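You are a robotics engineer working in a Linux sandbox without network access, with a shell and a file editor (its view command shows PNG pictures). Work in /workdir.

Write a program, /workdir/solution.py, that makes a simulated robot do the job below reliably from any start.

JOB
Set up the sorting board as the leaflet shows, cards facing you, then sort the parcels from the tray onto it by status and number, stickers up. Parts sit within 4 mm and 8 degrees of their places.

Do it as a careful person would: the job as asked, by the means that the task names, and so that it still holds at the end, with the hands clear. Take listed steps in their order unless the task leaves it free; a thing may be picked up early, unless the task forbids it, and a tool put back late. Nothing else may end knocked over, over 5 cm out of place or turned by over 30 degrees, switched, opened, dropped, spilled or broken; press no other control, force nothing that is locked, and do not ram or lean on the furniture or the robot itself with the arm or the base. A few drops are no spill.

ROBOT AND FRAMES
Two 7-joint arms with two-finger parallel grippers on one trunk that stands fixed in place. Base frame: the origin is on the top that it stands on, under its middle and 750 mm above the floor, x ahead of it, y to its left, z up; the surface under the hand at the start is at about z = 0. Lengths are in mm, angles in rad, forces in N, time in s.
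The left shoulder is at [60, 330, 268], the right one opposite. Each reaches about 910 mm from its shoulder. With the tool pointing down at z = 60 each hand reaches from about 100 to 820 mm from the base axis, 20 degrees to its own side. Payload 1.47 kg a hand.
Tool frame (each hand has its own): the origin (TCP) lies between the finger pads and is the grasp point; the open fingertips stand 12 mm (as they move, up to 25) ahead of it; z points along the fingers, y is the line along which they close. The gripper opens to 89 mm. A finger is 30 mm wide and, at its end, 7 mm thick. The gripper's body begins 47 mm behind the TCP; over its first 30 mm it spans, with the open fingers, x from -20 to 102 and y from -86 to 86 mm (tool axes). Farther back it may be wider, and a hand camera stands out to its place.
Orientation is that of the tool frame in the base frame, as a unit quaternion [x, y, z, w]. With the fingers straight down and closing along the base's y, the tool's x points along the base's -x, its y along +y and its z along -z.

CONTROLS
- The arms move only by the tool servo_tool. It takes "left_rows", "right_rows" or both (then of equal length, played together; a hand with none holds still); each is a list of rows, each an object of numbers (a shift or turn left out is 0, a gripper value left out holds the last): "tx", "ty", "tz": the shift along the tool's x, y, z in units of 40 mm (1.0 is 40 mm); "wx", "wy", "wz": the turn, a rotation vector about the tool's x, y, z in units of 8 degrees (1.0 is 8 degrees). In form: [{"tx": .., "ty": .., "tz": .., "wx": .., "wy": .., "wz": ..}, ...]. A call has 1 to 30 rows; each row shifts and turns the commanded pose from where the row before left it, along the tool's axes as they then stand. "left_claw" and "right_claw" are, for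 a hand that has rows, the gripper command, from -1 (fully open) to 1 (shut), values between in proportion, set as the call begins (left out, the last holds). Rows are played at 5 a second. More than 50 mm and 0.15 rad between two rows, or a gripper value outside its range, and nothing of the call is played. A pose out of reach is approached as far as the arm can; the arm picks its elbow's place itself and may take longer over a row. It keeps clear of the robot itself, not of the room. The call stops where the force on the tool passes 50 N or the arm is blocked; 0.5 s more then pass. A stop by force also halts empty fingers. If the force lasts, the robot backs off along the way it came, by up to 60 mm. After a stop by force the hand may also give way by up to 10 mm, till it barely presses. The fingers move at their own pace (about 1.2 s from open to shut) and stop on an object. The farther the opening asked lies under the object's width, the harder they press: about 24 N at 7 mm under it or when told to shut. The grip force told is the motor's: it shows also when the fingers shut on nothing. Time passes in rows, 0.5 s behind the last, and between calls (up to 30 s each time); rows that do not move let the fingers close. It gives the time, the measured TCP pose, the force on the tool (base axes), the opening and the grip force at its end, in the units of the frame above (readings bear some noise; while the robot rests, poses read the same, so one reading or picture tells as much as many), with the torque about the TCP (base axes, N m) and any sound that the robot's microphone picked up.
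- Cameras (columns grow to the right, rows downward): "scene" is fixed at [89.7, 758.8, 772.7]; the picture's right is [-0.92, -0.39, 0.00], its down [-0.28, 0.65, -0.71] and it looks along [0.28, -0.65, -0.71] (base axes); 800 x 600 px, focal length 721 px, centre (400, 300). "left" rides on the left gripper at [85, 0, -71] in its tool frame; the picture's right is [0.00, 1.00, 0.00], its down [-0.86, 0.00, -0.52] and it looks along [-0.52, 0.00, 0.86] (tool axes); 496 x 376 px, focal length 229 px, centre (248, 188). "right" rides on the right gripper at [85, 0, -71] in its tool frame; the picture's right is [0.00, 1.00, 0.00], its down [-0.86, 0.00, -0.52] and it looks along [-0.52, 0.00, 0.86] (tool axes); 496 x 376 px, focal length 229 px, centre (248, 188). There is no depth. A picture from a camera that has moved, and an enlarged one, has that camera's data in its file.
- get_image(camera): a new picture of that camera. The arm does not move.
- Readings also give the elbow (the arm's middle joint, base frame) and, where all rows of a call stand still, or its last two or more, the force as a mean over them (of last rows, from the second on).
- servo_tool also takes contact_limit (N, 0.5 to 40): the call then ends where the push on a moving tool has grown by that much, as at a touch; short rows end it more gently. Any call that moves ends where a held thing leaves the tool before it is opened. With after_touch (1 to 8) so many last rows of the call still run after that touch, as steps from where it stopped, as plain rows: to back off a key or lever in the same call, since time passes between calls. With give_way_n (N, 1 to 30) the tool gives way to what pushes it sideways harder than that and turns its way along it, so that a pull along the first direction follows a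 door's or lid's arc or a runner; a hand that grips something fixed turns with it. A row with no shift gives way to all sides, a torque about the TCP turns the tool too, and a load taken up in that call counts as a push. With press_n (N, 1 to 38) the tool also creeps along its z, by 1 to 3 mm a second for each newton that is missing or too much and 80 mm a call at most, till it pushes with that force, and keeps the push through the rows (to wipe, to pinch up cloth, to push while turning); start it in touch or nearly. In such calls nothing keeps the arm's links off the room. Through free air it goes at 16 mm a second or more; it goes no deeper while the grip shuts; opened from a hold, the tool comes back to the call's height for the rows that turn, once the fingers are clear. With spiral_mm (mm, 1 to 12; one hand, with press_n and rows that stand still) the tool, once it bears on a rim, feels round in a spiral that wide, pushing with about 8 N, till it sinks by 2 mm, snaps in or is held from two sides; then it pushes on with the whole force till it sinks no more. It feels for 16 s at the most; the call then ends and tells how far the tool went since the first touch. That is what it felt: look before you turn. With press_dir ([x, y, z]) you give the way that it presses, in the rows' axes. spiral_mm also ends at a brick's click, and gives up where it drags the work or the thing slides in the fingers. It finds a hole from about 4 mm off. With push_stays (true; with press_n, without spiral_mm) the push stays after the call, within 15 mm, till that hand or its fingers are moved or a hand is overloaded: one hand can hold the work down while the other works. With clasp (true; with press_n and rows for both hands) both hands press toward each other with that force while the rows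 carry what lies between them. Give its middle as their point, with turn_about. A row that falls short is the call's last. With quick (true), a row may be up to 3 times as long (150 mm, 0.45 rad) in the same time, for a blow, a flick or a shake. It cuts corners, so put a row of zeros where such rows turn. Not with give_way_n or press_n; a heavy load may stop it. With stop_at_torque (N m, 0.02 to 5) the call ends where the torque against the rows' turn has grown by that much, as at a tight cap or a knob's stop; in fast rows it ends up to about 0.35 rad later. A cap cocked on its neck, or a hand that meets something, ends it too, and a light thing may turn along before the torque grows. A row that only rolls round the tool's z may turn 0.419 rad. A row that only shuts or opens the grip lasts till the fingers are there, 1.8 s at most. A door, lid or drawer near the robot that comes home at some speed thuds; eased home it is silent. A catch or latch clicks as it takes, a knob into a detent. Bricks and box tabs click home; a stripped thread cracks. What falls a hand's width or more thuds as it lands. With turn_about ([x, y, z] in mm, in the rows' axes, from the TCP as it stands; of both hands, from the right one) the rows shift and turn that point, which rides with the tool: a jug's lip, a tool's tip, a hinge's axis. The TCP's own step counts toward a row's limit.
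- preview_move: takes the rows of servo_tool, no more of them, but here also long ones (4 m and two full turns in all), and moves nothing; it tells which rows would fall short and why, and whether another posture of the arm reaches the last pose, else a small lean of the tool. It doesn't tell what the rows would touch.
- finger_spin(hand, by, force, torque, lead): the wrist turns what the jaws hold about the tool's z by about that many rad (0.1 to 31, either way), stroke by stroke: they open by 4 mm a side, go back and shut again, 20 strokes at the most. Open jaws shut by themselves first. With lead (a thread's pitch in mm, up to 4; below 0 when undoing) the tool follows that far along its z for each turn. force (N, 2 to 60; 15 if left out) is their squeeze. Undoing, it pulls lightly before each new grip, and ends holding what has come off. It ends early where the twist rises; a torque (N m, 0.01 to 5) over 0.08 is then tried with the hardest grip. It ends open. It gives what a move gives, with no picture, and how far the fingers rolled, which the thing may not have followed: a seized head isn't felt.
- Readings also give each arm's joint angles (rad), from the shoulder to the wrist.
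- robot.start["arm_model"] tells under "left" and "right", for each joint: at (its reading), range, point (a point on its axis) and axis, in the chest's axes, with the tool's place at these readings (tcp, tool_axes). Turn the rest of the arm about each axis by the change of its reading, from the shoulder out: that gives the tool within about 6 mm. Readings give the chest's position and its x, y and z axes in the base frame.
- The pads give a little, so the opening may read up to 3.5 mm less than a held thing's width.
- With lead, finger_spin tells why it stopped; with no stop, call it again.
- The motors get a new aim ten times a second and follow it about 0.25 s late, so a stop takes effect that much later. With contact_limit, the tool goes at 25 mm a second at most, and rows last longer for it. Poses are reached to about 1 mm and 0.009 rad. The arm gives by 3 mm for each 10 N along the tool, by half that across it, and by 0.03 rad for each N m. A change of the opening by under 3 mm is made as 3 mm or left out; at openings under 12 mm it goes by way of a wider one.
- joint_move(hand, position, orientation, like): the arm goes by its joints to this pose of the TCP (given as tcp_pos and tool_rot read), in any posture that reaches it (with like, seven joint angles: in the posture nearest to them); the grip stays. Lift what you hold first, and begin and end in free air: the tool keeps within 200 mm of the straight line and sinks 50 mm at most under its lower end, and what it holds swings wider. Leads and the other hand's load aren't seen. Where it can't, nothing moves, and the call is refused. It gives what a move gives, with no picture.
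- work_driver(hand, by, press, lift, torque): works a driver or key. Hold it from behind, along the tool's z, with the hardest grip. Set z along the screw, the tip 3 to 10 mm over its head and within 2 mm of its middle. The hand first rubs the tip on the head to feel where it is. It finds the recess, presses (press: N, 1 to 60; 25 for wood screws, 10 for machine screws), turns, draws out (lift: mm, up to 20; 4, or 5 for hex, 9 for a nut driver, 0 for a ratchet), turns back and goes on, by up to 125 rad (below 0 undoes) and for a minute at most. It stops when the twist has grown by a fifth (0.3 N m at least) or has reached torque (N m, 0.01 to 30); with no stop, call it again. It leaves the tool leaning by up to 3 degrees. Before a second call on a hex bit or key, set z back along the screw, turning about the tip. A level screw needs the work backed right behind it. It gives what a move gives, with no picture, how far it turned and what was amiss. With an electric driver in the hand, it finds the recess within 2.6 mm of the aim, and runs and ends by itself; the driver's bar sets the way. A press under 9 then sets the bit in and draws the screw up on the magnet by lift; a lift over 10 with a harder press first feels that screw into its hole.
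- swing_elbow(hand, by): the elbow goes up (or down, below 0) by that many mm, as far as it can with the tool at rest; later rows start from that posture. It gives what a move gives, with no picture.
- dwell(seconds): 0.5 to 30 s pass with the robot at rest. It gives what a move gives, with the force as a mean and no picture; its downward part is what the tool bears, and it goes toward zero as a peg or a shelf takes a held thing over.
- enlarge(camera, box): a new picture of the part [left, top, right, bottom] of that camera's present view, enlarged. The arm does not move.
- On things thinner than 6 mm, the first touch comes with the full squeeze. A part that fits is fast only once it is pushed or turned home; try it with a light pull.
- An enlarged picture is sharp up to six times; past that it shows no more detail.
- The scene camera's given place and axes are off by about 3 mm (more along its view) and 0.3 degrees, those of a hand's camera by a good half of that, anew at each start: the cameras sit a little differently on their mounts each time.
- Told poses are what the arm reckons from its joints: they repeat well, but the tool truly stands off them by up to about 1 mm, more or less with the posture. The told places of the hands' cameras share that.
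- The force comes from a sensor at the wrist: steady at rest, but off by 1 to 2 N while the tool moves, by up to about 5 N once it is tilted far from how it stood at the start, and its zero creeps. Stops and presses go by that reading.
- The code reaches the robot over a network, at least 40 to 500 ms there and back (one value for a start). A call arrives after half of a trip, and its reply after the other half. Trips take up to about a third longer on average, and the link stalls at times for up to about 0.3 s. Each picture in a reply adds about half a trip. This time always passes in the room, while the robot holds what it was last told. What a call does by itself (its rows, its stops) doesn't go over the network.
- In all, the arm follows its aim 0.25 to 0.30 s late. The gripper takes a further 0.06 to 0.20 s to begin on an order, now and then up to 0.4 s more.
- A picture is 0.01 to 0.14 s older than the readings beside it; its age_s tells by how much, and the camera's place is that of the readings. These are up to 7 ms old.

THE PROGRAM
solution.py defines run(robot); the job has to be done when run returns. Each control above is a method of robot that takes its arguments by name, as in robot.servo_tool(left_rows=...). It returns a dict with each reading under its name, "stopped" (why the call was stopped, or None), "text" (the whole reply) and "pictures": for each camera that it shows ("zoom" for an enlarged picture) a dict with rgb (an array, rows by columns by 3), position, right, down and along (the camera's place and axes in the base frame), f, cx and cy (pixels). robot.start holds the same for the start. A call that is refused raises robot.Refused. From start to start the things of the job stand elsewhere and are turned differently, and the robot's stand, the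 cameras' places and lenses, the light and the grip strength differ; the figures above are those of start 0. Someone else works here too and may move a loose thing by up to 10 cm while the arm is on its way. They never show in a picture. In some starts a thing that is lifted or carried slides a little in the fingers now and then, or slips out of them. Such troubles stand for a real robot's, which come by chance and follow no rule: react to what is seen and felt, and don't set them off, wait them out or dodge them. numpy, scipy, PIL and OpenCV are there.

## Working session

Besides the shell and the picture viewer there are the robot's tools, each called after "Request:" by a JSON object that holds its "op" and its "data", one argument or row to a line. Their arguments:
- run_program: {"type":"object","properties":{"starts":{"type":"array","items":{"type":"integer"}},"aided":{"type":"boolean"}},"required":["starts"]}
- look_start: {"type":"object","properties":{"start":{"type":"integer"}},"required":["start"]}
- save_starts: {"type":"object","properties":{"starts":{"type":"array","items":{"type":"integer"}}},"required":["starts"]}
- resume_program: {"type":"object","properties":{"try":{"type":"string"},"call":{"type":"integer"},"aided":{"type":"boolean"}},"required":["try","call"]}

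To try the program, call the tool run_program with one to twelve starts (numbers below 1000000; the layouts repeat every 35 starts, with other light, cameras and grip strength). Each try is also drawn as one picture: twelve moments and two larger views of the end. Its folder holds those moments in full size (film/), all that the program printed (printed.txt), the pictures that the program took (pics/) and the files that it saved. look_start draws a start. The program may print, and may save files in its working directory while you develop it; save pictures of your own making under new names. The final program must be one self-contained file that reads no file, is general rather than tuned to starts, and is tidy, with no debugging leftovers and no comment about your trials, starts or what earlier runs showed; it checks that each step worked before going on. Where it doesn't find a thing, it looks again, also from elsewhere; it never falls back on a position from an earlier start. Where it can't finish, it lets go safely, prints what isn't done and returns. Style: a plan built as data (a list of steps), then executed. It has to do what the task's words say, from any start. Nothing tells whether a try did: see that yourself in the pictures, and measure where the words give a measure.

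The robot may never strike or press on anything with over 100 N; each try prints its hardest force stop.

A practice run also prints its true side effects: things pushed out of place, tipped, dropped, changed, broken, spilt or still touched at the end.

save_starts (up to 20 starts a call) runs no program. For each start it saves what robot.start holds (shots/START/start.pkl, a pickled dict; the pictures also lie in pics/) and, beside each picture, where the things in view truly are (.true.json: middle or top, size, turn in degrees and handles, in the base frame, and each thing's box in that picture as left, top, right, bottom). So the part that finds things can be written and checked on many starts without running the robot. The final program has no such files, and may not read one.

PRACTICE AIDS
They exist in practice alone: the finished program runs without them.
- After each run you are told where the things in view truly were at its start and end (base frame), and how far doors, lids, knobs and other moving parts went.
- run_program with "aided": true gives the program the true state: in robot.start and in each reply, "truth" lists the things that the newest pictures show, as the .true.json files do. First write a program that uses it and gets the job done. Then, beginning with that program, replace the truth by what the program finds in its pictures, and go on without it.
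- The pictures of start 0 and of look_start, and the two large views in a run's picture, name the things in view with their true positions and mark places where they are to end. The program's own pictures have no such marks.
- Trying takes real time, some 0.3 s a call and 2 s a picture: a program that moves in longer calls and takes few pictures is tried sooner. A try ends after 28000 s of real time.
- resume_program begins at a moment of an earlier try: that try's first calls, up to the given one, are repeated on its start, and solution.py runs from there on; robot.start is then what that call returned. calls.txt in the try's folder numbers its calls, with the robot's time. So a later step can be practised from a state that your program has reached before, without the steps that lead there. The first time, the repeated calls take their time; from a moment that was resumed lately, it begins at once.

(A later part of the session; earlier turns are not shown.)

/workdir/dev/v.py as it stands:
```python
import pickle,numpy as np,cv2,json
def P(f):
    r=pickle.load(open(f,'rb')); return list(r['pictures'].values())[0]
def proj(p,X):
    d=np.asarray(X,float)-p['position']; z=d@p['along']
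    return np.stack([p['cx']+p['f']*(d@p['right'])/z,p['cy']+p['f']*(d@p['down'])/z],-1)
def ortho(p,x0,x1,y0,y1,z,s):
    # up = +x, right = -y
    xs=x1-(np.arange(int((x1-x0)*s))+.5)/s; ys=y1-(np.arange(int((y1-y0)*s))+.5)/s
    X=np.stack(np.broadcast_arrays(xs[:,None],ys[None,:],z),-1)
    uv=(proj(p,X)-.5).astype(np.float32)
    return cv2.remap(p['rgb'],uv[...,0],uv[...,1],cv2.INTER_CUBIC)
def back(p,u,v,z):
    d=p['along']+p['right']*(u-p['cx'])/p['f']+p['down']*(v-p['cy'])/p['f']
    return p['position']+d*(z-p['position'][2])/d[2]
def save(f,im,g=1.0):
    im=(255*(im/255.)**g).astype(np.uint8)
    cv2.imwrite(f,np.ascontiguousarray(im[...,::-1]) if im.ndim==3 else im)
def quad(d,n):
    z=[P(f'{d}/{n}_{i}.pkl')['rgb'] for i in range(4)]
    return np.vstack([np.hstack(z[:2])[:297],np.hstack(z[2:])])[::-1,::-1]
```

```bash
cd /workdir && cat dev/src/40_parts.py dev/src/50_arm.py
```

```text
# ---------------------------------------------------------------- the parts

class Part:
    """A thing to put on the board. Its frame lies in the middle of its top, with x along its length."""

    def corners(self, pose, margin):
        half_x, half_y = self.length / 2 + margin, self.width / 2 + margin
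        return apply(pose, grid((-half_x, half_x), (-half_y, half_y)).reshape(4, 3))


class Plate(Part):
    """A thin plate that stands in slots and is known by its top edge."""
    width = 5.0
    opening, held_widths = 24.0, (0.8, 7.0)

    @property
    def marks(self):
        return Marks(Lines.rectangle(self.length, self.width, self.length / 24, 1.6), falling(self.level, 0.2), 2.0)

    def spot(self, view):
        """Rough poses of whatever looks like this part in a view from high above."""
        chart = Chart(view, frame(*view.origin[:2], RACK_Z + self.height), 380, 260, 0.7)
        level = cv2.morphologyEx(self.level(chart.rgb), cv2.MORPH_OPEN, np.ones((3, 3)))
        return chart.rectangles(level, (0.92 * self.length, 1.1 * self.length), (3, 9), 0.7)

    def recognise(self, view, pose):
        """The part's pose if the view shows the whole of it near this one, else None."""
        pose, (sighting,) = fit(view, pose, [self.marks], ((10, 4), 1.5), (8, 8, 4, 3, 0.05, 0.05))
        whole = (sighting.lines.per_side() >= 0.6 * self.marks.lines.per_side()).all()
        return pose if whole and -8 < pose[2, 3] - self.height < RAIL_Z else None

    def track(self, view, pose, held):
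        """The same from close by, where the fingers hide some of it."""
        slack = (8, 1, 0.01, 0.3, 0.01, 0.01) if held else (8, 8, 0.05, 3, 0.02, 0.02)
        pose, (sighting,) = fit(view, pose, [self.marks], ((12, 2 if held else 6), 1.0), slack)
        ahead, behind, left, right = sighting.lines.per_side()
        return pose if max(ahead, behind) >= 2 and min(left, right) >= 5 else None


class Divider(Plate):
    name = "divider"
    length, height = 278.0, 45.0
    symmetries = (0, 180)
    grip, leans = frame(58), (0,)
    approach = ((-3, 22), (-3, 12), (0.5, 12))

    @staticmethod
    def level(rgb):
        return paleness(rgb)


class Card(Plate):
    """A lane card; its face looks along its y."""
    length, height = 80.0, 70.0
    symmetries = (0,)
    grip, leans = frame(), (0, -10, -20, 10)
    approach = ((0, 22), (0, 8))

    def __init__(self, colour):
        self.colour, self.name = colour, f"{colour} card"

    def level(self, rgb):
        return tint(rgb, self.colour)

    def recognise(self, view, pose):
        pose = super().recognise(view, pose)
        return None if pose is None else pose if pose[0, 1] < 0 or abs(pose[0, 1]) < 0.5 else pose @ frame(yaw=180)


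class Parcel(Part):
    """A parcel, known by its sticker; its x points from the sticker to the shipping label."""
    length, width, height = 75.0, 53.0, 48.0
    opening, held_widths = 66.0, (40.0, 57.0)
    symmetries = (0,)
    grip, leans = frame(z=-3), (0, -10, -20, 7, 14)
    marks = Marks(Lines.rectangle(*STICKER, 3, 4.5), falling(paleness, 0.15), 3)

    def __init__(self, colour, number):
        self.colour, self.number, self.name = colour, number, f"{colour} parcel {number}"
        self.sticker = frame(-17.3)

    def spot(self, view):
        chart = Chart(view, frame(*view.origin[:2], 46), 380, 260, 0.7)
        level = cv2.morphologyEx(paleness(chart.rgb), cv2.MORPH_OPEN, np.ones((2, 2)))
        stickers = [pose @ frame(yaw=yaw) for pose in chart.rectangles(level, (33, 44), (19, 28), 0.85)
                    for yaw in (-90, 90)]
        return [sticker @ inverse(self.sticker) for sticker in stickers if self.reads_right(view, sticker)]

    def reads_right(self, view, sticker):
        """Whether a sticker at this pose has this parcel's colour and number."""
        rim = Lines.rectangle(STICKER[0] + 2, STICKER[1] + 2, 2, 2)
        border = np.median(np.nan_to_num(view.sample(apply(sticker, rim.points))), axis=0)
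        if tint(border, self.colour) < max(0.1 * border.max(), *(tint(border, colour) for colour in HUES)):
            return False
        ink = -Chart(view, sticker @ frame(-0.5, -13), 11.7, 8.4, 0.3).rgb[..., :2].mean(-1)
        scores = digit_scores(ink, 24, 50, 7)
        return scores.argmax() + 1 == self.number and scores.max() > 0.65

    def fit_sticker(self, view, pose, reach, slack):
        sticker, (sighting,) = fit(view, pose @ self.sticker, [self.marks], (reach, 1.0), slack)
        return sticker if (sighting.lines.per_side() >= 0.5 * self.marks.lines.per_side()).all() else None

    def recognise(self, view, pose):
        sticker = self.fit_sticker(view, self.nearest(view, pose), 2, (5, 5, 10, 5, 0.3, 0.3))
        return sticker @ inverse(self.sticker) if sticker is not None and self.reads_right(view, sticker) else None

    def nearest(self, view, pose):
        """The pose moved onto the sticker-like patch that lies nearest to it."""
        sticker = pose @ self.sticker
        chart = Chart(view, sticker, 40, 40, 0.4)
        patches = [patch @ frame(yaw=yaw) for patch in chart.rectangles(paleness(chart.rgb), (32, 45), (16, 30), 0.85)
                   for yaw in (-90, 90)]
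        return min(patches, key=lambda patch: sum(gap(patch, sticker)), default=sticker) @ inverse(self.sticker)

    def track(self, view, pose, held):
        slack = (5, 3, 5, 5, 5, 0.5) if held else (5, 5, 5, 5, 0.3, 0.3)
        sticker = self.fit_sticker(view, self.nearest(view, pose), 3, slack)
        return None if sticker is None else sticker @ inverse(self.sticker)


# ---------------------------------------------------------------- the arms

# A hand's pose is kept upright: z out of the back of the hand, x toward its camera.
FLIP = frame(roll=180)
CAMERA_IN_HAND = np.array([85.0, 0.0, 71.0])
FULL_OPENING = 89.0
HAND_LENGTH, WRIST_OFFSET = 247.0, 76.0
EASY_POSTURE = (0.0, -0.53, 0.0, 2.15, 0.0, 1.52, 0.0)
TRAVEL_Z = 360.0


def eye(x, y, z, pitch):
    """The pose of a hand whose camera is at this point."""
    return frame(x, y, z, pitch=pitch) @ frame(*-CAMERA_IN_HAND)


class Arm:
    def __init__(self, robot, side):
        self.robot, self.side, self.state = robot, side, robot.start
        self.sign = 1 if side == "left" else -1
        self.shoulder = np.add(robot.start["chest position"], robot.start["arm_model"][side]["point"][0])
        view = View.of(robot.start["pictures"][side])
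        self.camera = replace(view, pose=inverse(self.pose) @ view.pose)
        self.mount = np.eye(4)
        self.rest = frame(350, 450 * self.sign, TRAVEL_Z)

    def reading(self, name):
        return self.state[f"{self.side}_{name}"]

    @property
    def pose(self):
        tool = frame(*self.reading("tcp_pos"))
        tool[:3, :3] = Rotation.from_quat(self.reading("tool_rot")).as_matrix()
        return tool @ FLIP

    def look(self):
        return View.of(self.robot.get_image(camera=self.side)["pictures"][self.side], self.mount)

    def zoom(self, box):
        return View.of(self.robot.enlarge(camera=self.side, box=list(map(int, box)))["pictures"]["zoom"], self.mount)

    def look_at(self, points):
        """The closest view that holds these points, as far as the camera sees them."""
        whole = np.array(self.camera.rgb.shape[1::-1])
        camera = replace(self.camera, pose=self.pose @ self.camera.pose @ self.mount)
        pixels = np.clip(camera.project(points), 0, whole)
        size = np.round(whole * max(1 / 6, *np.ptp(pixels, axis=0) / whole))
        corner = np.clip(np.round((pixels.min(0) + pixels.max(0) - size) / 2), 0, whole - size)
        return self.zoom([*corner, *(corner + size)])

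    def panorama(self):
        """The strip between the open fingers, twice enlarged."""
        height, width = self.camera.rgb.shape[:2]
        upper, lower = (self.zoom([width / 4, top, 3 * width / 4, top + height / 2]) for top in (0, height / 2))
        return replace(upper, rgb=np.vstack([upper.rgb, lower.rgb]))

    def bearing(self, pose):
        x, y, _ = apply(pose, (0, 0, HAND_LENGTH)) - self.shoulder
        return np.degrees(np.arctan2(y, x))

    def twist(self, pose):
        return wrap(yaw_of(pose) - self.bearing(pose))

    def strain(self, pose):
        """By about how many mm a pose lies outside the arm's comfortable range."""
        x, y, z = apply(inverse(pose), self.shoulder)
        stretch = np.hypot(np.hypot(x, y) - WRIST_OFFSET, z - HAND_LENGTH)
        return max(0, stretch - 600, 150 - stretch, 170 - np.hypot(x, y), 2 * (abs(self.twist(pose)) - 150))

    def path(self, goals, step):
        """Poses along straight lines through the goals; the hand turns the way that its wrist allows."""
        poses, start = [], self.pose
        wrist = self.sign * np.degrees(self.reading("joint angles")[6])
        twist = wrist + wrap(self.twist(start) - wrist)
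        for goal in goals:
            turn = self.twist(goal) - twist + self.bearing(goal) - self.bearing(start)
            if gap(start, goal)[1] < 30 and abs(twist + wrap(self.twist(goal) - twist)) < 190:
                turn = wrap(turn)
            lean = Rotation.from_matrix((inverse(frame(yaw=turn) @ start) @ goal)[:3, :3]).as_rotvec()
            shift = goal[:3, 3] - start[:3, 3]
            count = int(max(np.linalg.norm(shift) / step, (abs(turn) + np.degrees(np.linalg.norm(lean))) / 8.4)) + 1
            for share in np.arange(1, count + 1) / count:
                pose = frame(yaw=turn * share) @ start
                pose[:3, :3] = pose[:3, :3] @ Rotation.from_rotvec(lean * share).as_matrix()
                pose[:3, 3] = start[:3, 3] + shift * share
                poses.append(pose)
            start, twist = goal, twist + turn - self.bearing(goal) + self.bearing(start)
        return poses

    def move(self, *goals, step=45.0, settle=1, touch=None):
        """Goes through the goals. With `touch` (N) it ends at such a push, and tells whether it did."""
        poses = [self.pose] + self.path(goals, step) + [goals[-1]] * settle
        rows = []
        for before, after in zip(poses, poses[1:]):
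            change = inverse(before @ FLIP) @ after @ FLIP
            values = [*change[:3, 3] / 40, *Rotation.from_matrix(change[:3, :3]).as_rotvec(degrees=True) / 8]
            rows.append(dict(zip(("tx", "ty", "tz", "wx", "wy", "wz"), map(float, values))))
        for first in range(0, len(rows), 30):
            limit = {} if touch is None else {"contact_limit": touch}
            self.state = self.robot.servo_tool(**{f"{self.side}_rows": rows[first:first + 30]}, **limit)
            stopped = self.state["stopped"]
            if stopped and touch is not None and "as much as was asked" in stopped:
                return True
            if stopped:
                raise Trouble(stopped)
        return False

    def move_exactly(self, goal, within=0.8):
        """Goes to the goal, and makes up for what the arm falls short."""
        for _ in range(3):
            distance, angle = gap(self.pose, goal)
            if distance < within and angle < 0.7 * within:
                return
            self.move(goal)
        if gap(self.pose, goal)[0] > within + 3:
            raise Trouble(f"the {self.side} arm doesn't reach")

    def set_fingers(self, opening):
        claw = 1 - 2 * min(opening, FULL_OPENING) / FULL_OPENING
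        self.state = self.robot.servo_tool(**{f"{self.side}_rows": [{"tx": 0.0}], f"{self.side}_claw": claw})

    def rise(self, z):
        if self.pose[2, 3] < z - 2:
            self.move(at_height(self.pose, z), settle=0)

    def travel(self, goal, clear_z, step=45.0):
        """Goes to the goal, crossing the table no lower than `clear_z`."""
        self.rise(clear_z)
        self.move(at_height(goal, max(goal[2, 3], clear_z)), step=step, settle=2)
        if goal[2, 3] < clear_z:
            self.move(goal, step=step)

    def unwind(self):
        """Goes to its resting place and brings the elbow back up."""
        self.travel(self.rest, TRAVEL_Z)
        quaternion = Rotation.from_matrix((self.rest @ FLIP)[:3, :3]).as_quat()
        self.state = self.robot.joint_move(hand=self.side, position=self.rest[:3, 3].tolist(),
                                           orientation=quaternion.tolist(), like=list(EASY_POSTURE))

    @property
    def is_contorted(self):
        joints = self.reading("joint angles")
        return max(abs(joints[2]), abs(joints[4])) > 1.0
```

```bash
cd /workdir && cat dev/src/60_job.py; cat dev/trace.py dev/off.py dev/ed.py dev/pics.py
```

```text
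# ---------------------------------------------------------------- the plan

@dataclass(eq=False)
class Step:
    """Put this part at this place, which is the middle of its underside in the board's frame."""
    label: str
    part: Part
    place: np.ndarray


def make_plan():
    """The leaflet's steps in its order: dividers, cards, then the parcels lane by lane."""
    lanes = list(zip(("yellow", "blue", "green", "red"), (3, 3, 3, 2), LANE_Y))
    plan = [Step(f"divider {index + 1}", Divider(), frame(DIVIDER_X, y, MAT_Z)) for index, y in enumerate(DIVIDER_Y)]
    plan += [Step(f"{colour} card", Card(colour), frame(CARD_X, y, MAT_Z, yaw=90)) for colour, _, y in lanes]
    plan += [Step(f"{colour} parcel {row + 1}", Parcel(colour, row + 1), frame(ROW_X[row], y, MAT_Z))
             for colour, count, y in lanes for row in range(count)]
    return plan


# ---------------------------------------------------------------- carrying it out

SURVEY_Z = 480.0
CLEAR_Z = 105.0
FINGER_REACH = 30.0
STATIONS = list(product((410, 560), range(-560, 561, 160)))


class Job:
    def __init__(self, robot):
        self.robot = robot
        self.left, self.right = self.arms = Arm(robot, "left"), Arm(robot, "right")
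        self.arm = self.right
        self.board = None
        self.placed = {}
        self.hints = {}

    def use(self, arm):
        """Makes this the working arm; the other one gets out of its way."""
        if arm is not self.arm:
            self.arm.unwind()
            self.arm = arm

    def look_down_on(self, x, y, z=SURVEY_Z):
        views = [eye(x, y, z, pitch) for pitch in (-24, -31, -16, -8)]
        self.arm.travel(min(views, key=self.arm.strain), CLEAR_Z + FINGER_REACH)
        return self.arm.panorama()

    def surveys(self, hint):
        """Views of the table from above, from the likeliest place outward."""
        first = np.clip(hint, (400, -560), (560, 560))
        for x, y in [first] + sorted(STATIONS, key=lambda station: np.linalg.norm(station - first)):
            if self.arm.sign * y < -150:
                self.use(self.left if y > 0 else self.right)
            yield self.look_down_on(x, y)

    def find_board(self):
        for view in self.surveys((400, -60) if self.board is None else self.board[:2, 3]):
            board = search_board(view)
            if board is not None and abs(board[1, 3] - view.origin[1]) > 30:
                board = search_board(next(self.surveys(board[:2, 3])))
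            if board is not None:
                self.board = board
                return
        raise Trouble("the board isn't to be seen")

    def calibrate(self, arm):
        self.use(arm)
        views = []
        for z, turn in ((210, 0), (210, 70), (125, 70), (125, 0), (125, -70), (210, -70)):
            spot = frame(*self.board[:2, 3], z)
            arm.travel(spot @ frame(yaw=arm.bearing(spot) + turn), CLEAR_Z + FINGER_REACH)
            views.append(arm.look())
        arm.mount = arm.mount @ camera_mount(views, self.board)

    def prepare(self):
        for arm in sorted(self.arms, key=lambda arm: -arm.sign * arm.pose[1, 3]):
            arm.unwind()
        self.arm = self.left
        self.find_board()
        for arm in self.arms:
            self.calibrate(arm)

    def track_board(self, view):
        """Brings the board's pose up to date from a view; False if it isn't near where it was."""
        plates = [replace(step.part.marks, lines=step.part.marks.lines.moved(pose))
                  for step, pose in self.placed.items() if isinstance(step.part, Plate)]
        board, sightings = fit(view, at_height(self.board, 0), [PRINT] + plates, (3.0, 1.0), FLAT_ON_TABLE)
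        ahead, behind, left, right = sum(sighting.lines.per_side() for sighting in sightings)
        if min(ahead + behind, left + right) < 15:
            return False
        self.board = frame(*board[:3, 3], yaw=yaw_of(board))
        return True

    def find(self, part):
        kind = type(part)
        side = 400 if kind is Parcel else -340
        for view in self.surveys(self.hints.get(kind, (400, self.board[1, 3] + side))):
            for rough in sorted(part.spot(view), key=lambda pose: gap(pose, self.board)[0]):
                if any(gap(rough, self.board @ pose)[0] < 15 for pose in self.placed.values()):
                    continue
                pose = part.recognise(self.arm.look_at(part.corners(rough, 20)), rough)
                if pose is not None:
                    return pose
        raise Trouble(f"no {part.name} is to be seen")

    def choose_grip(self, part, pose, goals):
        """The arm, the hand's pose on the part, and the goal that are easiest together."""
        options = []
        for arm, yaw, lean, goal in product(self.arms, (0, 180), part.leans, goals):
            grip = frame(z=max(0, 43 - pose[2, 3]), yaw=yaw) @ part.grip @ frame(pitch=lean)
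            hands = [pose @ grip, self.board @ goal @ grip]
            strain = max(arm.strain(frame(z=z) @ hand) for hand in hands for z in (0, 90))
            twist = max(abs(arm.twist(hand)) for hand in hands)
            options.append((strain + 0.3 * abs(lean) + 0.02 * twist + 2 * (arm is not self.arm), arm, grip, goal))
        return min(options, key=lambda option: option[0])[1:]

    def holds(self, part):
        return part.held_widths[0] < self.arm.reading("gripper_width") < part.held_widths[1]

    def pick(self, part, pose, grip):
        arm = self.arm
        arm.travel(frame(z=55) @ pose @ grip, CLEAR_Z + FINGER_REACH)
        pose = part.track(arm.look_at(part.corners(pose, 20)), pose, held=False)
        if pose is None:
            raise Trouble(f"the {part.name} has moved")
        arm.set_fingers(part.opening)
        arm.move_exactly(frame(z=32) @ pose @ grip, within=1.8)
        if arm.move(pose @ grip, step=5, touch=6):
            raise Trouble("the fingers met something")
        arm.set_fingers(0)
        if not self.holds(part):
            raise Trouble(f"the fingers missed the {part.name}")
        held = inverse(arm.pose) @ pose
        arm.move(at_height(arm.pose, CLEAR_Z + part.height), step=20)
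        return held

    def in_hand(self, part, held):
        arm = self.arm
        pose = part.track(arm.look_at(part.corners(arm.pose @ held, 15)), arm.pose @ held, held=True)
        if pose is None or not self.holds(part):
            raise Trouble(f"the {part.name} isn't in the fingers as it was")
        seen = inverse(arm.pose) @ pose
        turned = frame(yaw=180 * (seen[1, 1] < 0))
        pitch = np.degrees(np.arctan2(seen[0, 2], seen[2, 2]))
        if isinstance(part, Parcel):
            squared = frame(seen[0, 3], 0, seen[2, 3], pitch=pitch) @ turned
            part.sticker = inverse(squared) @ seen @ part.sticker
            return squared
        return seen

    def set_down(self, part, held, goal):
        arm = self.arm
        arm.travel(at_height(self.board @ goal, CLEAR_Z + part.height) @ inverse(held), 0, step=30)
        if not self.track_board(arm.look()):
            raise Trouble("the board has moved")
        held = self.in_hand(part, held)
        if isinstance(part, Plate):
            held = frame(*held[:2, 3], 0, yaw=yaw_of(held))
        seat = self.board @ goal @ inverse(held)
        if isinstance(part, Plate):
            for x, z in part.approach:
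                if z > RAIL_Z - MAT_Z:
                    arm.move_exactly(frame(z=z) @ seat @ frame(x))
                elif arm.move(frame(z=z) @ seat @ frame(x), step=2, touch=6):
                    pass
        else:
            arm.move_exactly(frame(z=50) @ seat, within=1.8)
            arm.move(frame(z=8) @ seat, step=5, touch=5)
        arm.move(frame(z=-6) @ seat, step=1.5, touch=4)
        arm.set_fingers(arm.reading("gripper_width") + (10 if isinstance(part, Parcel) else 18))
        arm.move(at_height(arm.pose, CLEAR_Z + FINGER_REACH), step=20, settle=0)
        arm.set_fingers(FULL_OPENING)

    def inspect(self, step):
        """Looks from above whether the step's part sits in its place."""
        part, self.placed = step.part, {other: pose for other, pose in self.placed.items() if other is not step}
        goal = step.place @ frame(z=part.height)
        if not self.track_board(self.look_down_on(*(self.board @ goal)[:2, 3], 400)):
            raise Trouble("the board has moved")
        pose = part.recognise(self.arm.look_at(part.corners(self.board @ goal, 20)), self.board @ goal)
        if pose is not None:
            distance, angle = gap(pose, self.board @ goal)
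            if distance < 6 and angle < 5:
                self.placed[step] = inverse(self.board) @ pose
        return step in self.placed

    def put(self, step):
        part = step.part
        if self.arm.is_contorted:
            self.arm.unwind()
        pose = self.find(part)
        if isinstance(part, Parcel):
            part.height = pose[2, 3] - 4
        goals = [step.place @ frame(z=part.height, yaw=yaw) for yaw in part.symmetries]
        arm, grip, goal = self.choose_grip(part, pose, goals)
        self.use(arm)
        self.set_down(part, self.pick(part, pose, grip), goal)
        if not self.inspect(step):
            raise Trouble("it doesn't sit in its place")

    def execute(self, plan):
        self.prepare()
        for step in plan:
            for _ in range(2):
                try:
                    self.put(step)
                    break
                except Trouble as trouble:
                    print(f"{step.label}: {trouble}")
                    self.arm.set_fingers(step.part.opening)
                    self.arm.rise(CLEAR_Z + FINGER_REACH)
                    self.arm.set_fingers(FULL_OPENING)
                    if "to be seen" in str(trouble):
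                        break
        self.arm.unwind()


def run(robot):
    Job(robot).execute(make_plan())

# ======== dev harness
import time as _time, traceback as _tb, builtins as _bi
np.set_printoptions(suppress=True,precision=2,linewidth=200)
_log=None; _T=[0,0,0]; _truth={}; _R={}
def L(*a):
    _log.write(f'[{_T[0]:.0f}s c{_T[1]} p{_T[2]}] '+' '.join(S(x) for x in a)+'\n'); _log.flush()
def S(x):
    if isinstance(x,np.ndarray) and x.shape==(4,4):
        return '<'+' '.join(f'{v:.1f}' for v in [*x[:3,3],*Rotation.from_matrix(x[:3,:3]).as_euler('ZYX',degrees=True)])+'>'
    if isinstance(x,Arm): return x.side
    if isinstance(x,Step): return x.label
    if isinstance(x,Part): return x.name
    if isinstance(x,(View,Job)): return ''
    if isinstance(x,Sighting): return str(x.lines.per_side())
    if isinstance(x,(list,tuple)): return '('+', '.join(S(v) for v in x)+')'
    if isinstance(x,float): return f'{x:.2f}'
    return str(x)
def print(*a): L('PRINT',*a)
class _Robot:
    def __init__(s,r): s.r=r; s.start=r.start; s.Refused=r.Refused; s.note(r.start)
    def note(s,rep):
        if 'truth' in rep:
            new={(t['name'],*t['centre'],t.get('yaw'),t.get('tilt'),*t['size']) for t in rep['truth']}
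            for n in sorted(new,key=str):
                if n not in _truth: _truth[n]=1; L('   TRUTH',*[str(v) for v in n])
    def __getattr__(s,n):
        def f(**k):
            t0=_time.time(); s0=_T[0]
            try: rep=getattr(s.r,n)(**k)
            except s.r.Refused as e: L('REFUSED',n,e); raise
            _T[1]+=1; _T[0]=rep.get('t',_T[0]); _T[2]+=bool(rep.get('pictures'))
            a=_R.setdefault(n,[0,0,0]); a[0]+=1; a[1]+=round(_time.time()-t0,2); a[2]+=_T[0]-s0
            if n in('servo_tool','joint_move'):
                h=k.get('hand') or ('left' if 'left_rows' in k else 'right')
                p=frame(*rep[h+'_tcp_pos']); p[:3,:3]=Rotation.from_quat(rep[h+'_tool_rot']).as_matrix()
                L('      .',n[0],h[0],len(k.get(h+'_rows',[])),{a:round(b,2) for a,b in k.items() if isinstance(b,(int,float))} or '',p@FLIP,'F',np.array(rep[h+'_force']),'w',rep[h+'_gripper_width'],'q',np.round(rep[h+'_joint angles'],1),*[l for l in rep['text'].replace('the force on the tool changed by as much as was asked','TOUCH').split('\n') if not l.startswith(('left_','right_','t:','chest')) and 'joints allow' not in l])
            s.note(rep); rep.pop('truth',None); return rep
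        return f
def _trace(o,n,pre=False):
    f=o[n] if isinstance(o,dict) else getattr(o,n,None)
    if f is None: return
    def g(*a,**k):
        if pre: L('>>',n,*a)
        r=f(*a,**k)
        if not pre: L('  ',n,*(a if n!='fit' else a[1:2]),'->',r)
        return r
    if isinstance(o,dict): o[n]=g
    else: setattr(o,n,g)
for _n in ('fit','search_board','camera_mount'): _trace(globals(),_n)
for _n in ('find','choose_grip','pick','in_hand','track_board'): _trace(Job,_n)
for _n in ('put',): _trace(Job,_n,True)
_insp=Job.inspect
def _inspect(self,step,*a,**k):
    r=_insp(self,step,*a,**k); L('   inspect',step,r,inverse(step.place)@self.placed[step] if step in self.placed else '','board',self.board,'sticker',getattr(step.part,'sticker','')); return r
Job.inspect=_inspect
_run=run
def run(robot):
    global _log
    _log=open('log.txt','w'); t=_time.time(); c=_time.process_time()
    try: _run(_Robot(robot))
    except Exception: L('CRASH',_tb.format_exc()); _bi.print(_tb.format_exc()[-600:])
    L('END real',_time.time()-t,'cpu',_time.process_time()-c,_time.strftime('%H:%M:%S',_time.gmtime(t)),{k:np.round(v) for k,v in _R.items()})
import sys,glob,time,pickle,re,json,os; sys.path.insert(0,'/workdir/dev')
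from v import save
exec(''.join(open(f).read() for f in sorted(glob.glob('/workdir/dev/src/*.py'))))
np.set_printoptions(suppress=True,precision=2,linewidth=200)
def S(x): return 'None' if x is None else '<'+' '.join(f'{v:.1f}' for v in [*x[:3,3],*Rotation.from_matrix(x[:3,:3]).as_euler('ZYX',degrees=True)])+'>'
def poses(l): return [frame(*map(float,x.split())) for x in re.findall(r'<([-\d. ]+)>',l)]
class Run:
    def __init__(s,d):
        s.d=d; s.fs=sorted([f for f in glob.glob(f'/workdir/runs/{d}/pics/*.png') if not f.split('/')[-1].startswith('000')],key=lambda f:int(f.split('/')[-1].split('_')[0]))
        s.lines=[l for l in open(f'/workdir/runs/{d}/log.txt') if l[0]=='[']; s.mount={}; s.hand={}; m={'l':np.eye(4),'r':np.eye(4)}; h='l'; hp=None
        for l in s.lines:
            p=s.p(l)
            for q in range(max(s.mount,default=0)+1,p+1): s.mount[q]=m[h]; s.hand[q]=hp
            k=re.search(r'\. [sj] (\w) ',l)
            if k: h=k[1]; hp=poses(l)[0]
            if 'camera_mount' in l: m[h]=poses(l.split('->')[1])[0]
    def p(s,l): return int(re.search(r' p(\d+)\]',l)[1])
    def view(s,p):
        f=s.fs[p-1]; j=json.load(open(f[:-3]+'json')); j['rgb']=cv2.imread(f)[...,::-1]
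        return View.of(j,s.mount[p])
    def grep(s,pat): return [(s.p(l),l) for l in s.lines if re.search(pat,l)]
def mont(ims,cols,f='/workdir/dev/a.png',g=.8):
    ims=[np.clip(i,0,255) for i in ims]; ims+=[ims[0]*0]*(-len(ims)%cols)
    save(f,np.vstack([np.hstack(ims[i:i+cols]) for i in range(0,len(ims),cols)]),g)
def sub(f,*pairs):
    p='/workdir/dev/src/'+f; s=open(p).read()
    for a,b in zip(pairs[::2],pairs[1::2]):
        assert a in s,(f,a); s=s.replace(a,b)
    open(p,'w').write(s)
import sys,glob,cv2,numpy as np
# usage: pics.py run cols idx... (idx = picture count p in the log)
d=sys.argv[1]; cols=int(sys.argv[2]); fs=[f for f in sorted(glob.glob(f'runs/{d}/pics/*.png'),key=lambda f:int(f.split('/')[-1].split('_')[0])) if not f.split('/')[-1].startswith('000')]
ims=[]
for i in sys.argv[3:]:
    im=cv2.resize(cv2.imread(fs[int(i)-1]),(496,376)); im=(255*(im/255.)**.75).astype(np.uint8); cv2.putText(im,i,(4,18),0,.6,(0,255,255),2); ims.append(im)
ims+=[ims[0]*0]*(-len(ims)%cols)
cv2.imwrite('dev/a.png',np.vstack([np.hstack(ims[i:i+cols]) for i in range(0,len(ims),cols)]))
```

View /workdir/start0/pics/000_scene.png

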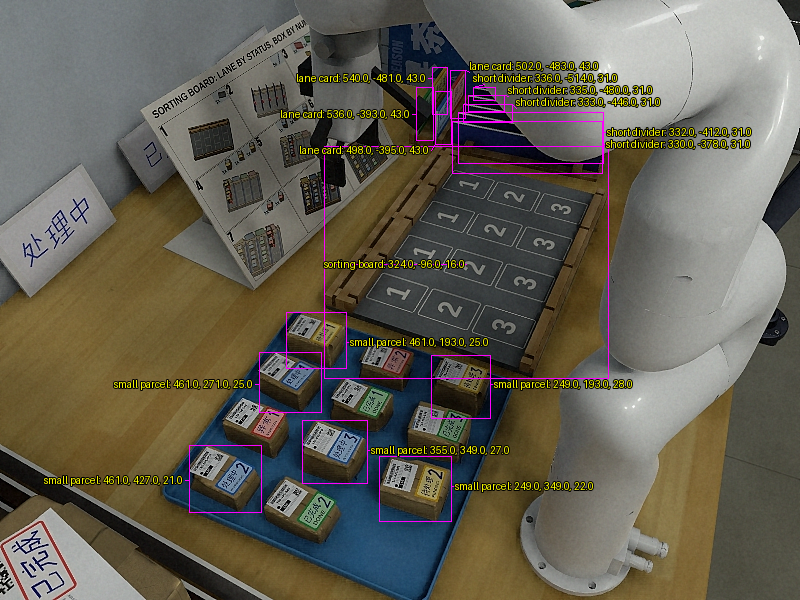

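```bash
cd /workdir && ls; ls runs | tail -20; ls runs/012_start0 | head; cat dev/t2.py dev/t3.py; nproc; free -g | head -2
```

```text
__pycache__
dev
pics
runs
shots
solution.py
start0
008_start14
008_start25
008_start3
008_start46
008_start6
008_start8
009_start10
009_start14
009_start25
009_start46
009_start6
009_start8
010_start29
011_start8
012_start0
012_start14
012_start25
012_start29
012_start3
012_start6
calls.txt
film
film.png
log.txt
pics
printed.txt
solution.py
import sys,glob,time,pickle; sys.path.insert(0,'dev')
from v import P,save
exec(''.join(open(f).read() for f in sorted(glob.glob('dev/src/*.py'))))
np.set_printoptions(suppress=True,precision=2,linewidth=200)
def pano(d,n):
    z=[P(f'{d}/{n}_{i}.pkl') for i in range(4)]
    v=View.of(z[0]); r=[q['rgb'] for q in z]
    return replace(v,rgb=np.vstack([np.hstack(r[:2])[:int(round(z[0]['cy']-z[2]['cy']))],np.hstack(r[2:])]).astype(np.float32))
def s(p): return np.round([*p[:3,3],yaw_of(p)],1)
if __name__=='__main__':
  for k in (6,10,14,25,46,8):
    d=f'runs/009_start{k}'
    print([(P(f'{d}/RB_{i}.pkl')['rgb'].shape,P(f'{d}/RB_{i}.pkl')['cx'],P(f'{d}/RB_{i}.pkl')['cy'],P(f'{d}/RB_{i}.pkl')['f']) for i in (0,3)]) if k==6 else 0
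    v=pano(d,'RB'); t=time.time(); b=search_board(v)
    print(k,s(b),len(fit_board(v,b)[1].lines),len(PRINT),round(numbering_match(v,b),2),round(numbering_match(v,b@frame(-24,yaw=180)),2),round(time.time()-t,1))
    v=pano(d,'R'); t=time.time()
    ch=Chart(v,frame(400,v.origin[1],53),330,250,.7)
    print('  ',[s(p) for p in ch.rectangles(paleness(ch.rgb),(200,300),(3,9),.7)])
    ch=Chart(v,frame(400,v.origin[1],78),330,250,.7)
    print('  ',[(c,[s(p) for p in ch.rectangles(cv2.morphologyEx(np.log(tint(ch.rgb,c)+12),cv2.MORPH_OPEN,np.ones((3,3))),(72,88),(3,9),.7)]) for c in HUES],round(time.time()-t,1))
from off import *
def edge(colours): return np.linalg.norm(smoothed(colours, 0.2, order=1), axis=-1)/(colours.mean((1,2))[:,None]*0+1)-8
ims=[]
for d in ('011_start8','012_start0','012_start3','012_start25','012_start29'):
    R=Run(d)
    for p,l in R.grep(r'in_hand .*(divider|card)'):
        held=poses(l)[0]; H=R.hand[p]
        if held[0,0]<0: held=held@frame(yaw=180)
        kind='divider' if 'divider' in l else 'card'
        T=[np.array(t.split('TRUTH')[1].split()[2:7],float) for q,t in R.grep('TRUTH \w+ '+kind) if q<=p]
        T=[t for t in T if t[2]>80][-1]
        part=Divider() if kind=='divider' else Card(l.split()[4])
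        tr=apply(inverse(H),T[:3]+[0,0,part.height/2])
        if kind=='divider':
            v=R.view(p); m=Marks(Lines.rectangle(278,5,4,1.6),falling(paleness,.08),2); x=m.lines.points[:,0]+held[0,3]
            out=[]
            for sel in (x>20,(x>20)|(x<-25)):
                q,s=fit(v,H@held,[replace(m,lines=m.lines[sel])],((12,1.5),.6),(8,1,8,.3,4,.01)); out+=[S(inverse(H)@q),s[0].lines.per_side()]
            print(d[4:],tr[[0,2]],T[4],*out)
        else:
            v=R.view(p-1); m=part.marks; x=m.lines.points[:,0]+held[0,3]
            foot=Lines.rectangle(80,5,3,1.6); foot=foot[foot.across[:,0]>.5].moved(frame(z=-70))
            q,s=fit(v,H@held,[replace(m,lines=m.lines[(x>20)|(x<-39)],score=falling(part.level,.1)),Marks(foot,falling(paleness,.1),2)],((10,1.5),1.5),(8,1,8,.3,4,.01))
            print(d[4:],part.colour[0],tr[[0,2]],T[4],S(inverse(H)@q),s[0].lines.per_side(),len(s[1].lines))
2
               total        used        free      shared  buff/cache   available
Mem:               3           0           3           0           0           3
```

View /workdir/runs/012_start0/film.png

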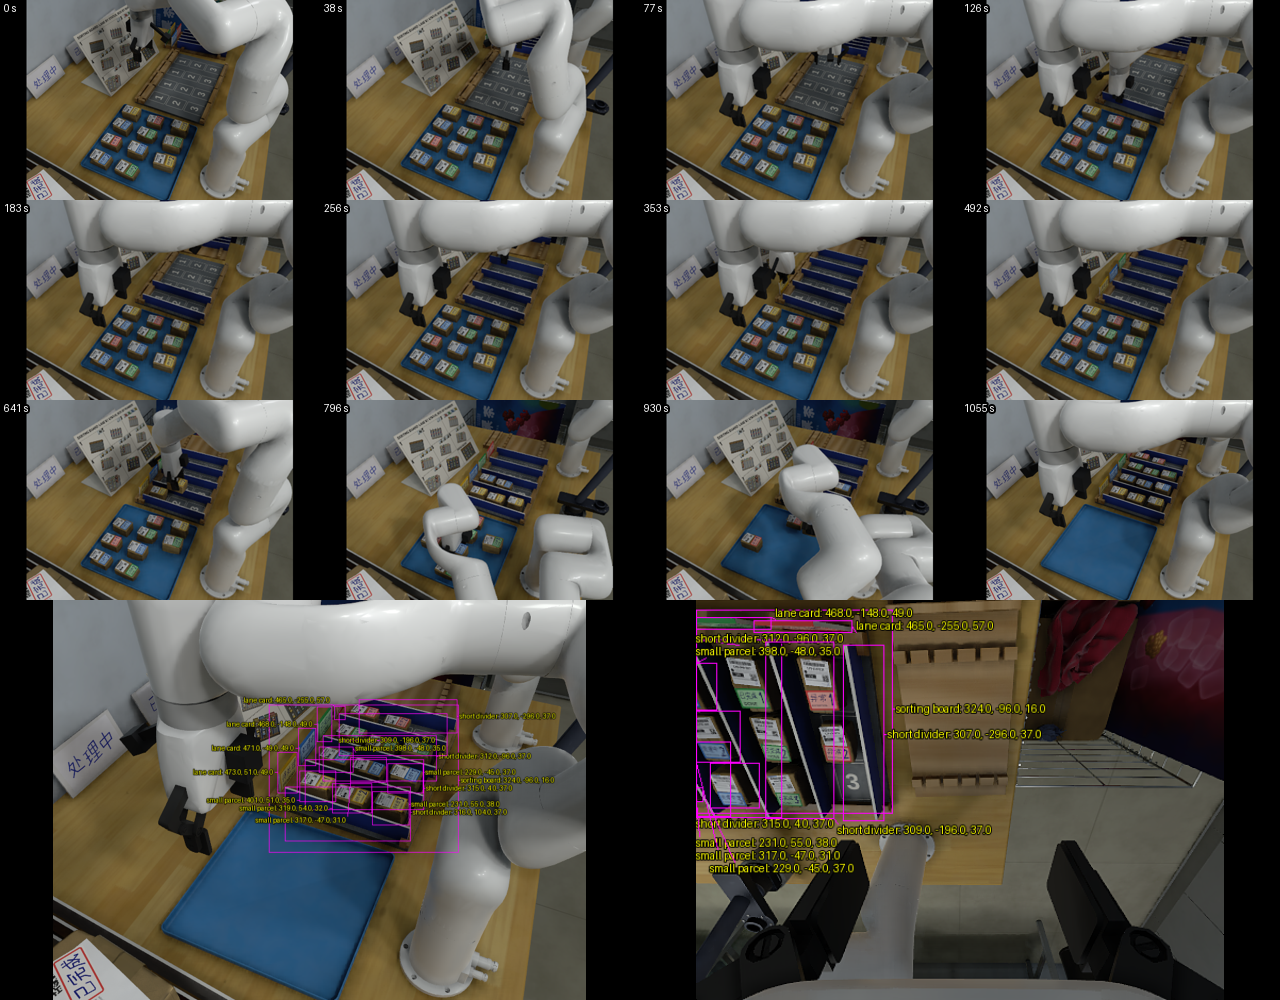

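```bash
cd /workdir && grep -v TRUTH runs/012_start0/log.txt | awk '/>> put  *yellow card/{f=1} f{print} />> put  *blue card/{if(f)exit}' | cut -c1-210; tail -1 runs/012_start0/log.txt
```

```text
[308s c181 p61] >> put  yellow card
[312s c182 p61]       . s r 7  <351.9 -437.3 380.0 -0.1 -23.9 0.2> F [-0.9  0.5  0.6] w 88.90 q [ 1.4 -1.6 -0.5  2.3 -1.   2.   0.7]
[312s c185 p64]    fit <539.0 -482.9 78.0 91.1 0.0 0.0> -> (<540.2 -482.7 75.9 91.8 -0.0 -0.0>, ([ 3  3  1 24]))
[316s c186 p64]       . s r 3  <360.8 -399.6 380.8 -0.0 -23.9 0.1> F [-0.8 -0.3  0.9] w 88.90 q [ 1.4 -1.5 -0.5  2.3 -1.   2.   0.8]
[316s c189 p67]    fit <590.9 -233.3 78.0 80.5 0.0 0.0> -> (<571.6 -247.3 120.3 81.1 -0.0 0.0>, ([ 3  3 24  0]))
[316s c190 p68]    fit <539.1 -483.0 78.0 91.1 0.0 0.0> -> (<539.6 -482.9 77.0 91.7 -0.0 -0.0>, ([ 3  3  1 24]))
[320s c191 p68]       . s r 6  <361.5 -560.5 380.9 0.2 -24.0 -0.4> F [-0.5  0.   0.5] w 88.90 q [ 1.3 -1.7 -0.5  2.1 -1.2  2.1  0.4]
[320s c194 p71]    fit <539.1 -483.1 78.0 92.2 0.0 0.0> -> (<540.2 -482.7 76.8 91.8 0.0 -0.0>, ([ 3  3  0 24]))
[324s c195 p71]       . s r 7  <510.9 -399.4 381.9 -0.2 -24.1 0.3> F [-0.9 -0.1  0.3] w 88.90 q [ 1.7 -1.4 -0.8  2.  -1.3  1.9  0.7]
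[324s c198 p74]    fit <539.4 -482.9 78.0 91.2 0.0 0.0> -> (<539.1 -482.5 75.8 91.8 0.0 -0.0>, ([ 3  3 24 24]))
[324s c198 p74]    find  yellow card -> <539.1 -482.5 75.8 91.8 0.0 -0.0>
[324s c198 p74]    choose_grip  yellow card <539.1 -482.5 75.8 91.8 0.0 -0.0> (<145.0 150.0 84.3 90.0 0.0 0.0>) -> (right, <0.0 0.0 0.0 0.0 0.0 0.0>, <145.0 150.0 84.3 90.0 0.0 0.0>)
[330s c199 p74]       . s r 16  <538.8 -483.6 134.3 92.1 0.2 0.0> F [-0.1 -0.3  0.6] w 88.90 q [ 1.8 -1.7 -1.2  1.9 -1.6  2.  -1.1]
[332s c200 p74]       . s r 2  <539.9 -482.0 131.2 91.9 0.2 0.0> F [-0.3 -0.1  0.5] w 88.90 q [ 1.8 -1.7 -1.2  1.9 -1.6  2.  -1.1]
[332s c201 p75]    fit <539.1 -482.5 75.8 91.8 0.0 -0.0> -> (<539.4 -483.2 75.8 91.8 0.0 -0.0>, ([ 3  3 24 24]))
[335s c202 p75]       . s r 1 {'right_claw': 0.46} <539.8 -482.0 131.1 91.6 0.2 0.0> F [-0.2 -0.1  0.8] w 24.10 q [ 1.8 -1.7 -1.2  1.9 -1.6  2.  -1.1]
[336s c203 p75]       . s r 2  <539.8 -483.6 108.1 92.1 -0.2 0.1> F [-0.2 -0.3  0.3] w 24.10 q [ 1.7 -1.7 -1.3  2.  -1.6  1.9 -1.1]
[338s c204 p75]       . s r 8 {'contact_limit': 6} <539.2 -483.3 75.5 91.6 0.2 0.0> F [ 0.1 -0.4  0.4] w 24.10 q [ 1.7 -1.7 -1.4  2.  -1.6  1.8 -1.1]
[340s c205 p75]       . s r 1 {'right_claw': 1.0} <539.3 -483.3 75.6 91.6 0.2 -0.2> F [ 0.7 -0.1  0.5] w 4.70 q [ 1.7 -1.7 -1.4  2.  -1.6  1.8 -1.1]
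[342s c206 p75]       . s r 6  <539.5 -483.6 175.3 91.6 0.2 0.0> F [-0.3 -0.4  0. ] w 4.70 q [ 1.7 -1.5 -1.2  1.9 -1.4  1.9 -1.1]
[342s c206 p75]    pick  yellow card <539.1 -482.5 75.8 91.8 0.0 -0.0> <0.0 0.0 0.0 0.0 0.0 0.0> -> <0.1 -0.1 0.2 0.2 -0.1 0.2>
[348s c207 p75]       . s r 20  <475.5 48.5 175.8 88.1 0.2 -0.5> F [-0.2 -0.2  0.4] w 4.70 q [ 2.9 -1.3 -1.4  1.6 -1.3  1.7 -0.1]
[348s c208 p76]    fit <325.9 -97.0 0.0 -1.7 0.0 0.0> -> (<324.6 -95.6 -0.2 -1.8 -0.2 -0.0>, ([22 23 15 46], [ 3  0 14 15], [ 3  0 19 19], [ 0  3 17 16], [0 0 6 9], [3 1 1 0]))
[348s c208 p76]    track_board   -> True
[348s c209 p77]    fit <475.6 48.6 176.0 88.3 0.0 -0.3> -> (<474.7 48.5 176.0 87.6 0.0 -0.3>, ([ 3  0 21 18]))
[348s c209 p77]    in_hand  yellow card <0.1 -0.1 0.2 0.2 -0.1 0.2> -> <0.0 0.8 0.2 -0.4 -0.1 0.2>
[350s c210 p77]       . s r 3  <474.3 50.3 105.8 88.5 -0.2 0.1> F [-0.2 -0.2  0.3] w 4.70 q [ 2.9 -1.4 -1.5  1.7 -1.4  1.6 -0.1]
[352s c211 p77]       . s r 2  <475.9 49.7 106.1 88.5 -0.2 0.1> F [-0.2 -0.2 -0.1] w 4.70 q [ 2.9 -1.4 -1.5  1.7 -1.4  1.6 -0.1]
[353s c212 p77]       . s r 2  <474.3 49.4 106.0 89.0 0.4 -0.1> F [ 0.2 -0.2  0.3] w 4.70 q [ 2.9 -1.4 -1.5  1.7 -1.4  1.6 -0.1]
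[355s c213 p77]       . s r 8 {'contact_limit': 6} <475.6 50.5 92.2 88.5 0.0 0.2> F [-0.1 -0.2  0.5] w 4.70 q [ 2.9 -1.4 -1.5  1.7 -1.4  1.6 -0.1]
[358s c214 p77]       . s r 11 {'contact_limit': 4} <474.9 50.4 81.7 88.5 -0.1 0.1> F [ 0.1 -0.2  0.9] w 4.70 q [ 2.9 -1.4 -1.5  1.7 -1.4  1.6 -0.1] stopped in row 10 (right hand): TOUCH; the commanded pose now
[360s c215 p77]       . s r 1 {'right_claw': 0.49} <474.9 50.4 81.7 88.5 -0.1 0.1> F [ 0.  -0.1  0.3] w 22.70 q [ 2.9 -1.4 -1.5  1.7 -1.4  1.6 -0.1]
[361s c216 p77]       . s r 3  <474.6 49.6 135.3 88.5 -0.1 0.1> F [ 0.  -0.4  0.6] w 22.70 q [ 2.9 -1.4 -1.4  1.7 -1.4  1.7 -0.1]
[363s c217 p77]       . s r 1 {'right_claw': -1.0} <474.7 49.6 135.3 88.5 -0.1 0.1> F [ 0.2 -0.3  0.4] w 88.90 q [ 2.9 -1.4 -1.4  1.7 -1.4  1.7 -0.1]
[367s c218 p77]       . s r 16  <424.9 50.7 300.1 0.1 -24.1 -0.2> F [-1.   0.   0.7] w 88.90 q [ 2.8 -1.  -1.2  1.9 -1.3  1.7  1.6]
[367s c220 p79]    fit <324.6 -95.6 0.0 -1.8 0.0 0.0> -> (<325.0 -95.5 -0.9 -1.7 -0.3 0.0>, ([30 26 36 36], [ 3  3 24 24], [ 3  3 24 24], [ 3  3 16 15], [0 0 0 0], [0 0 0 0]))
[367s c220 p79]    track_board   -> True
[367s c221 p80]    fit <474.5 50.0 83.4 88.3 0.0 0.0> -> (<474.1 51.5 82.5 88.3 -0.0 0.0>, ([ 3  3 24 24]))
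[367s c221 p80]    inspect yellow card True <1.5 0.4 69.1 0.0 -0.0 0.0> board <325.0 -95.5 -0.9 -1.7 0.0 0.0> sticker 
[367s c221 p80] >> put  blue card
[1055s c630 p231] END real 1652.89 cpu 36.42 02:22:29 {'servo_tool': array([ 392., 1264., 1034.]), 'joint_move': array([ 7., 29., 21.]), 'enlarge': array([198., 273.,   0.]), 'get_image': array([33., 50.,  0.])}
```

```bash
cd /workdir && python3 dev/pics.py 012_start0 3 64 74 75 76 77 80
```

```text
(no output)
```

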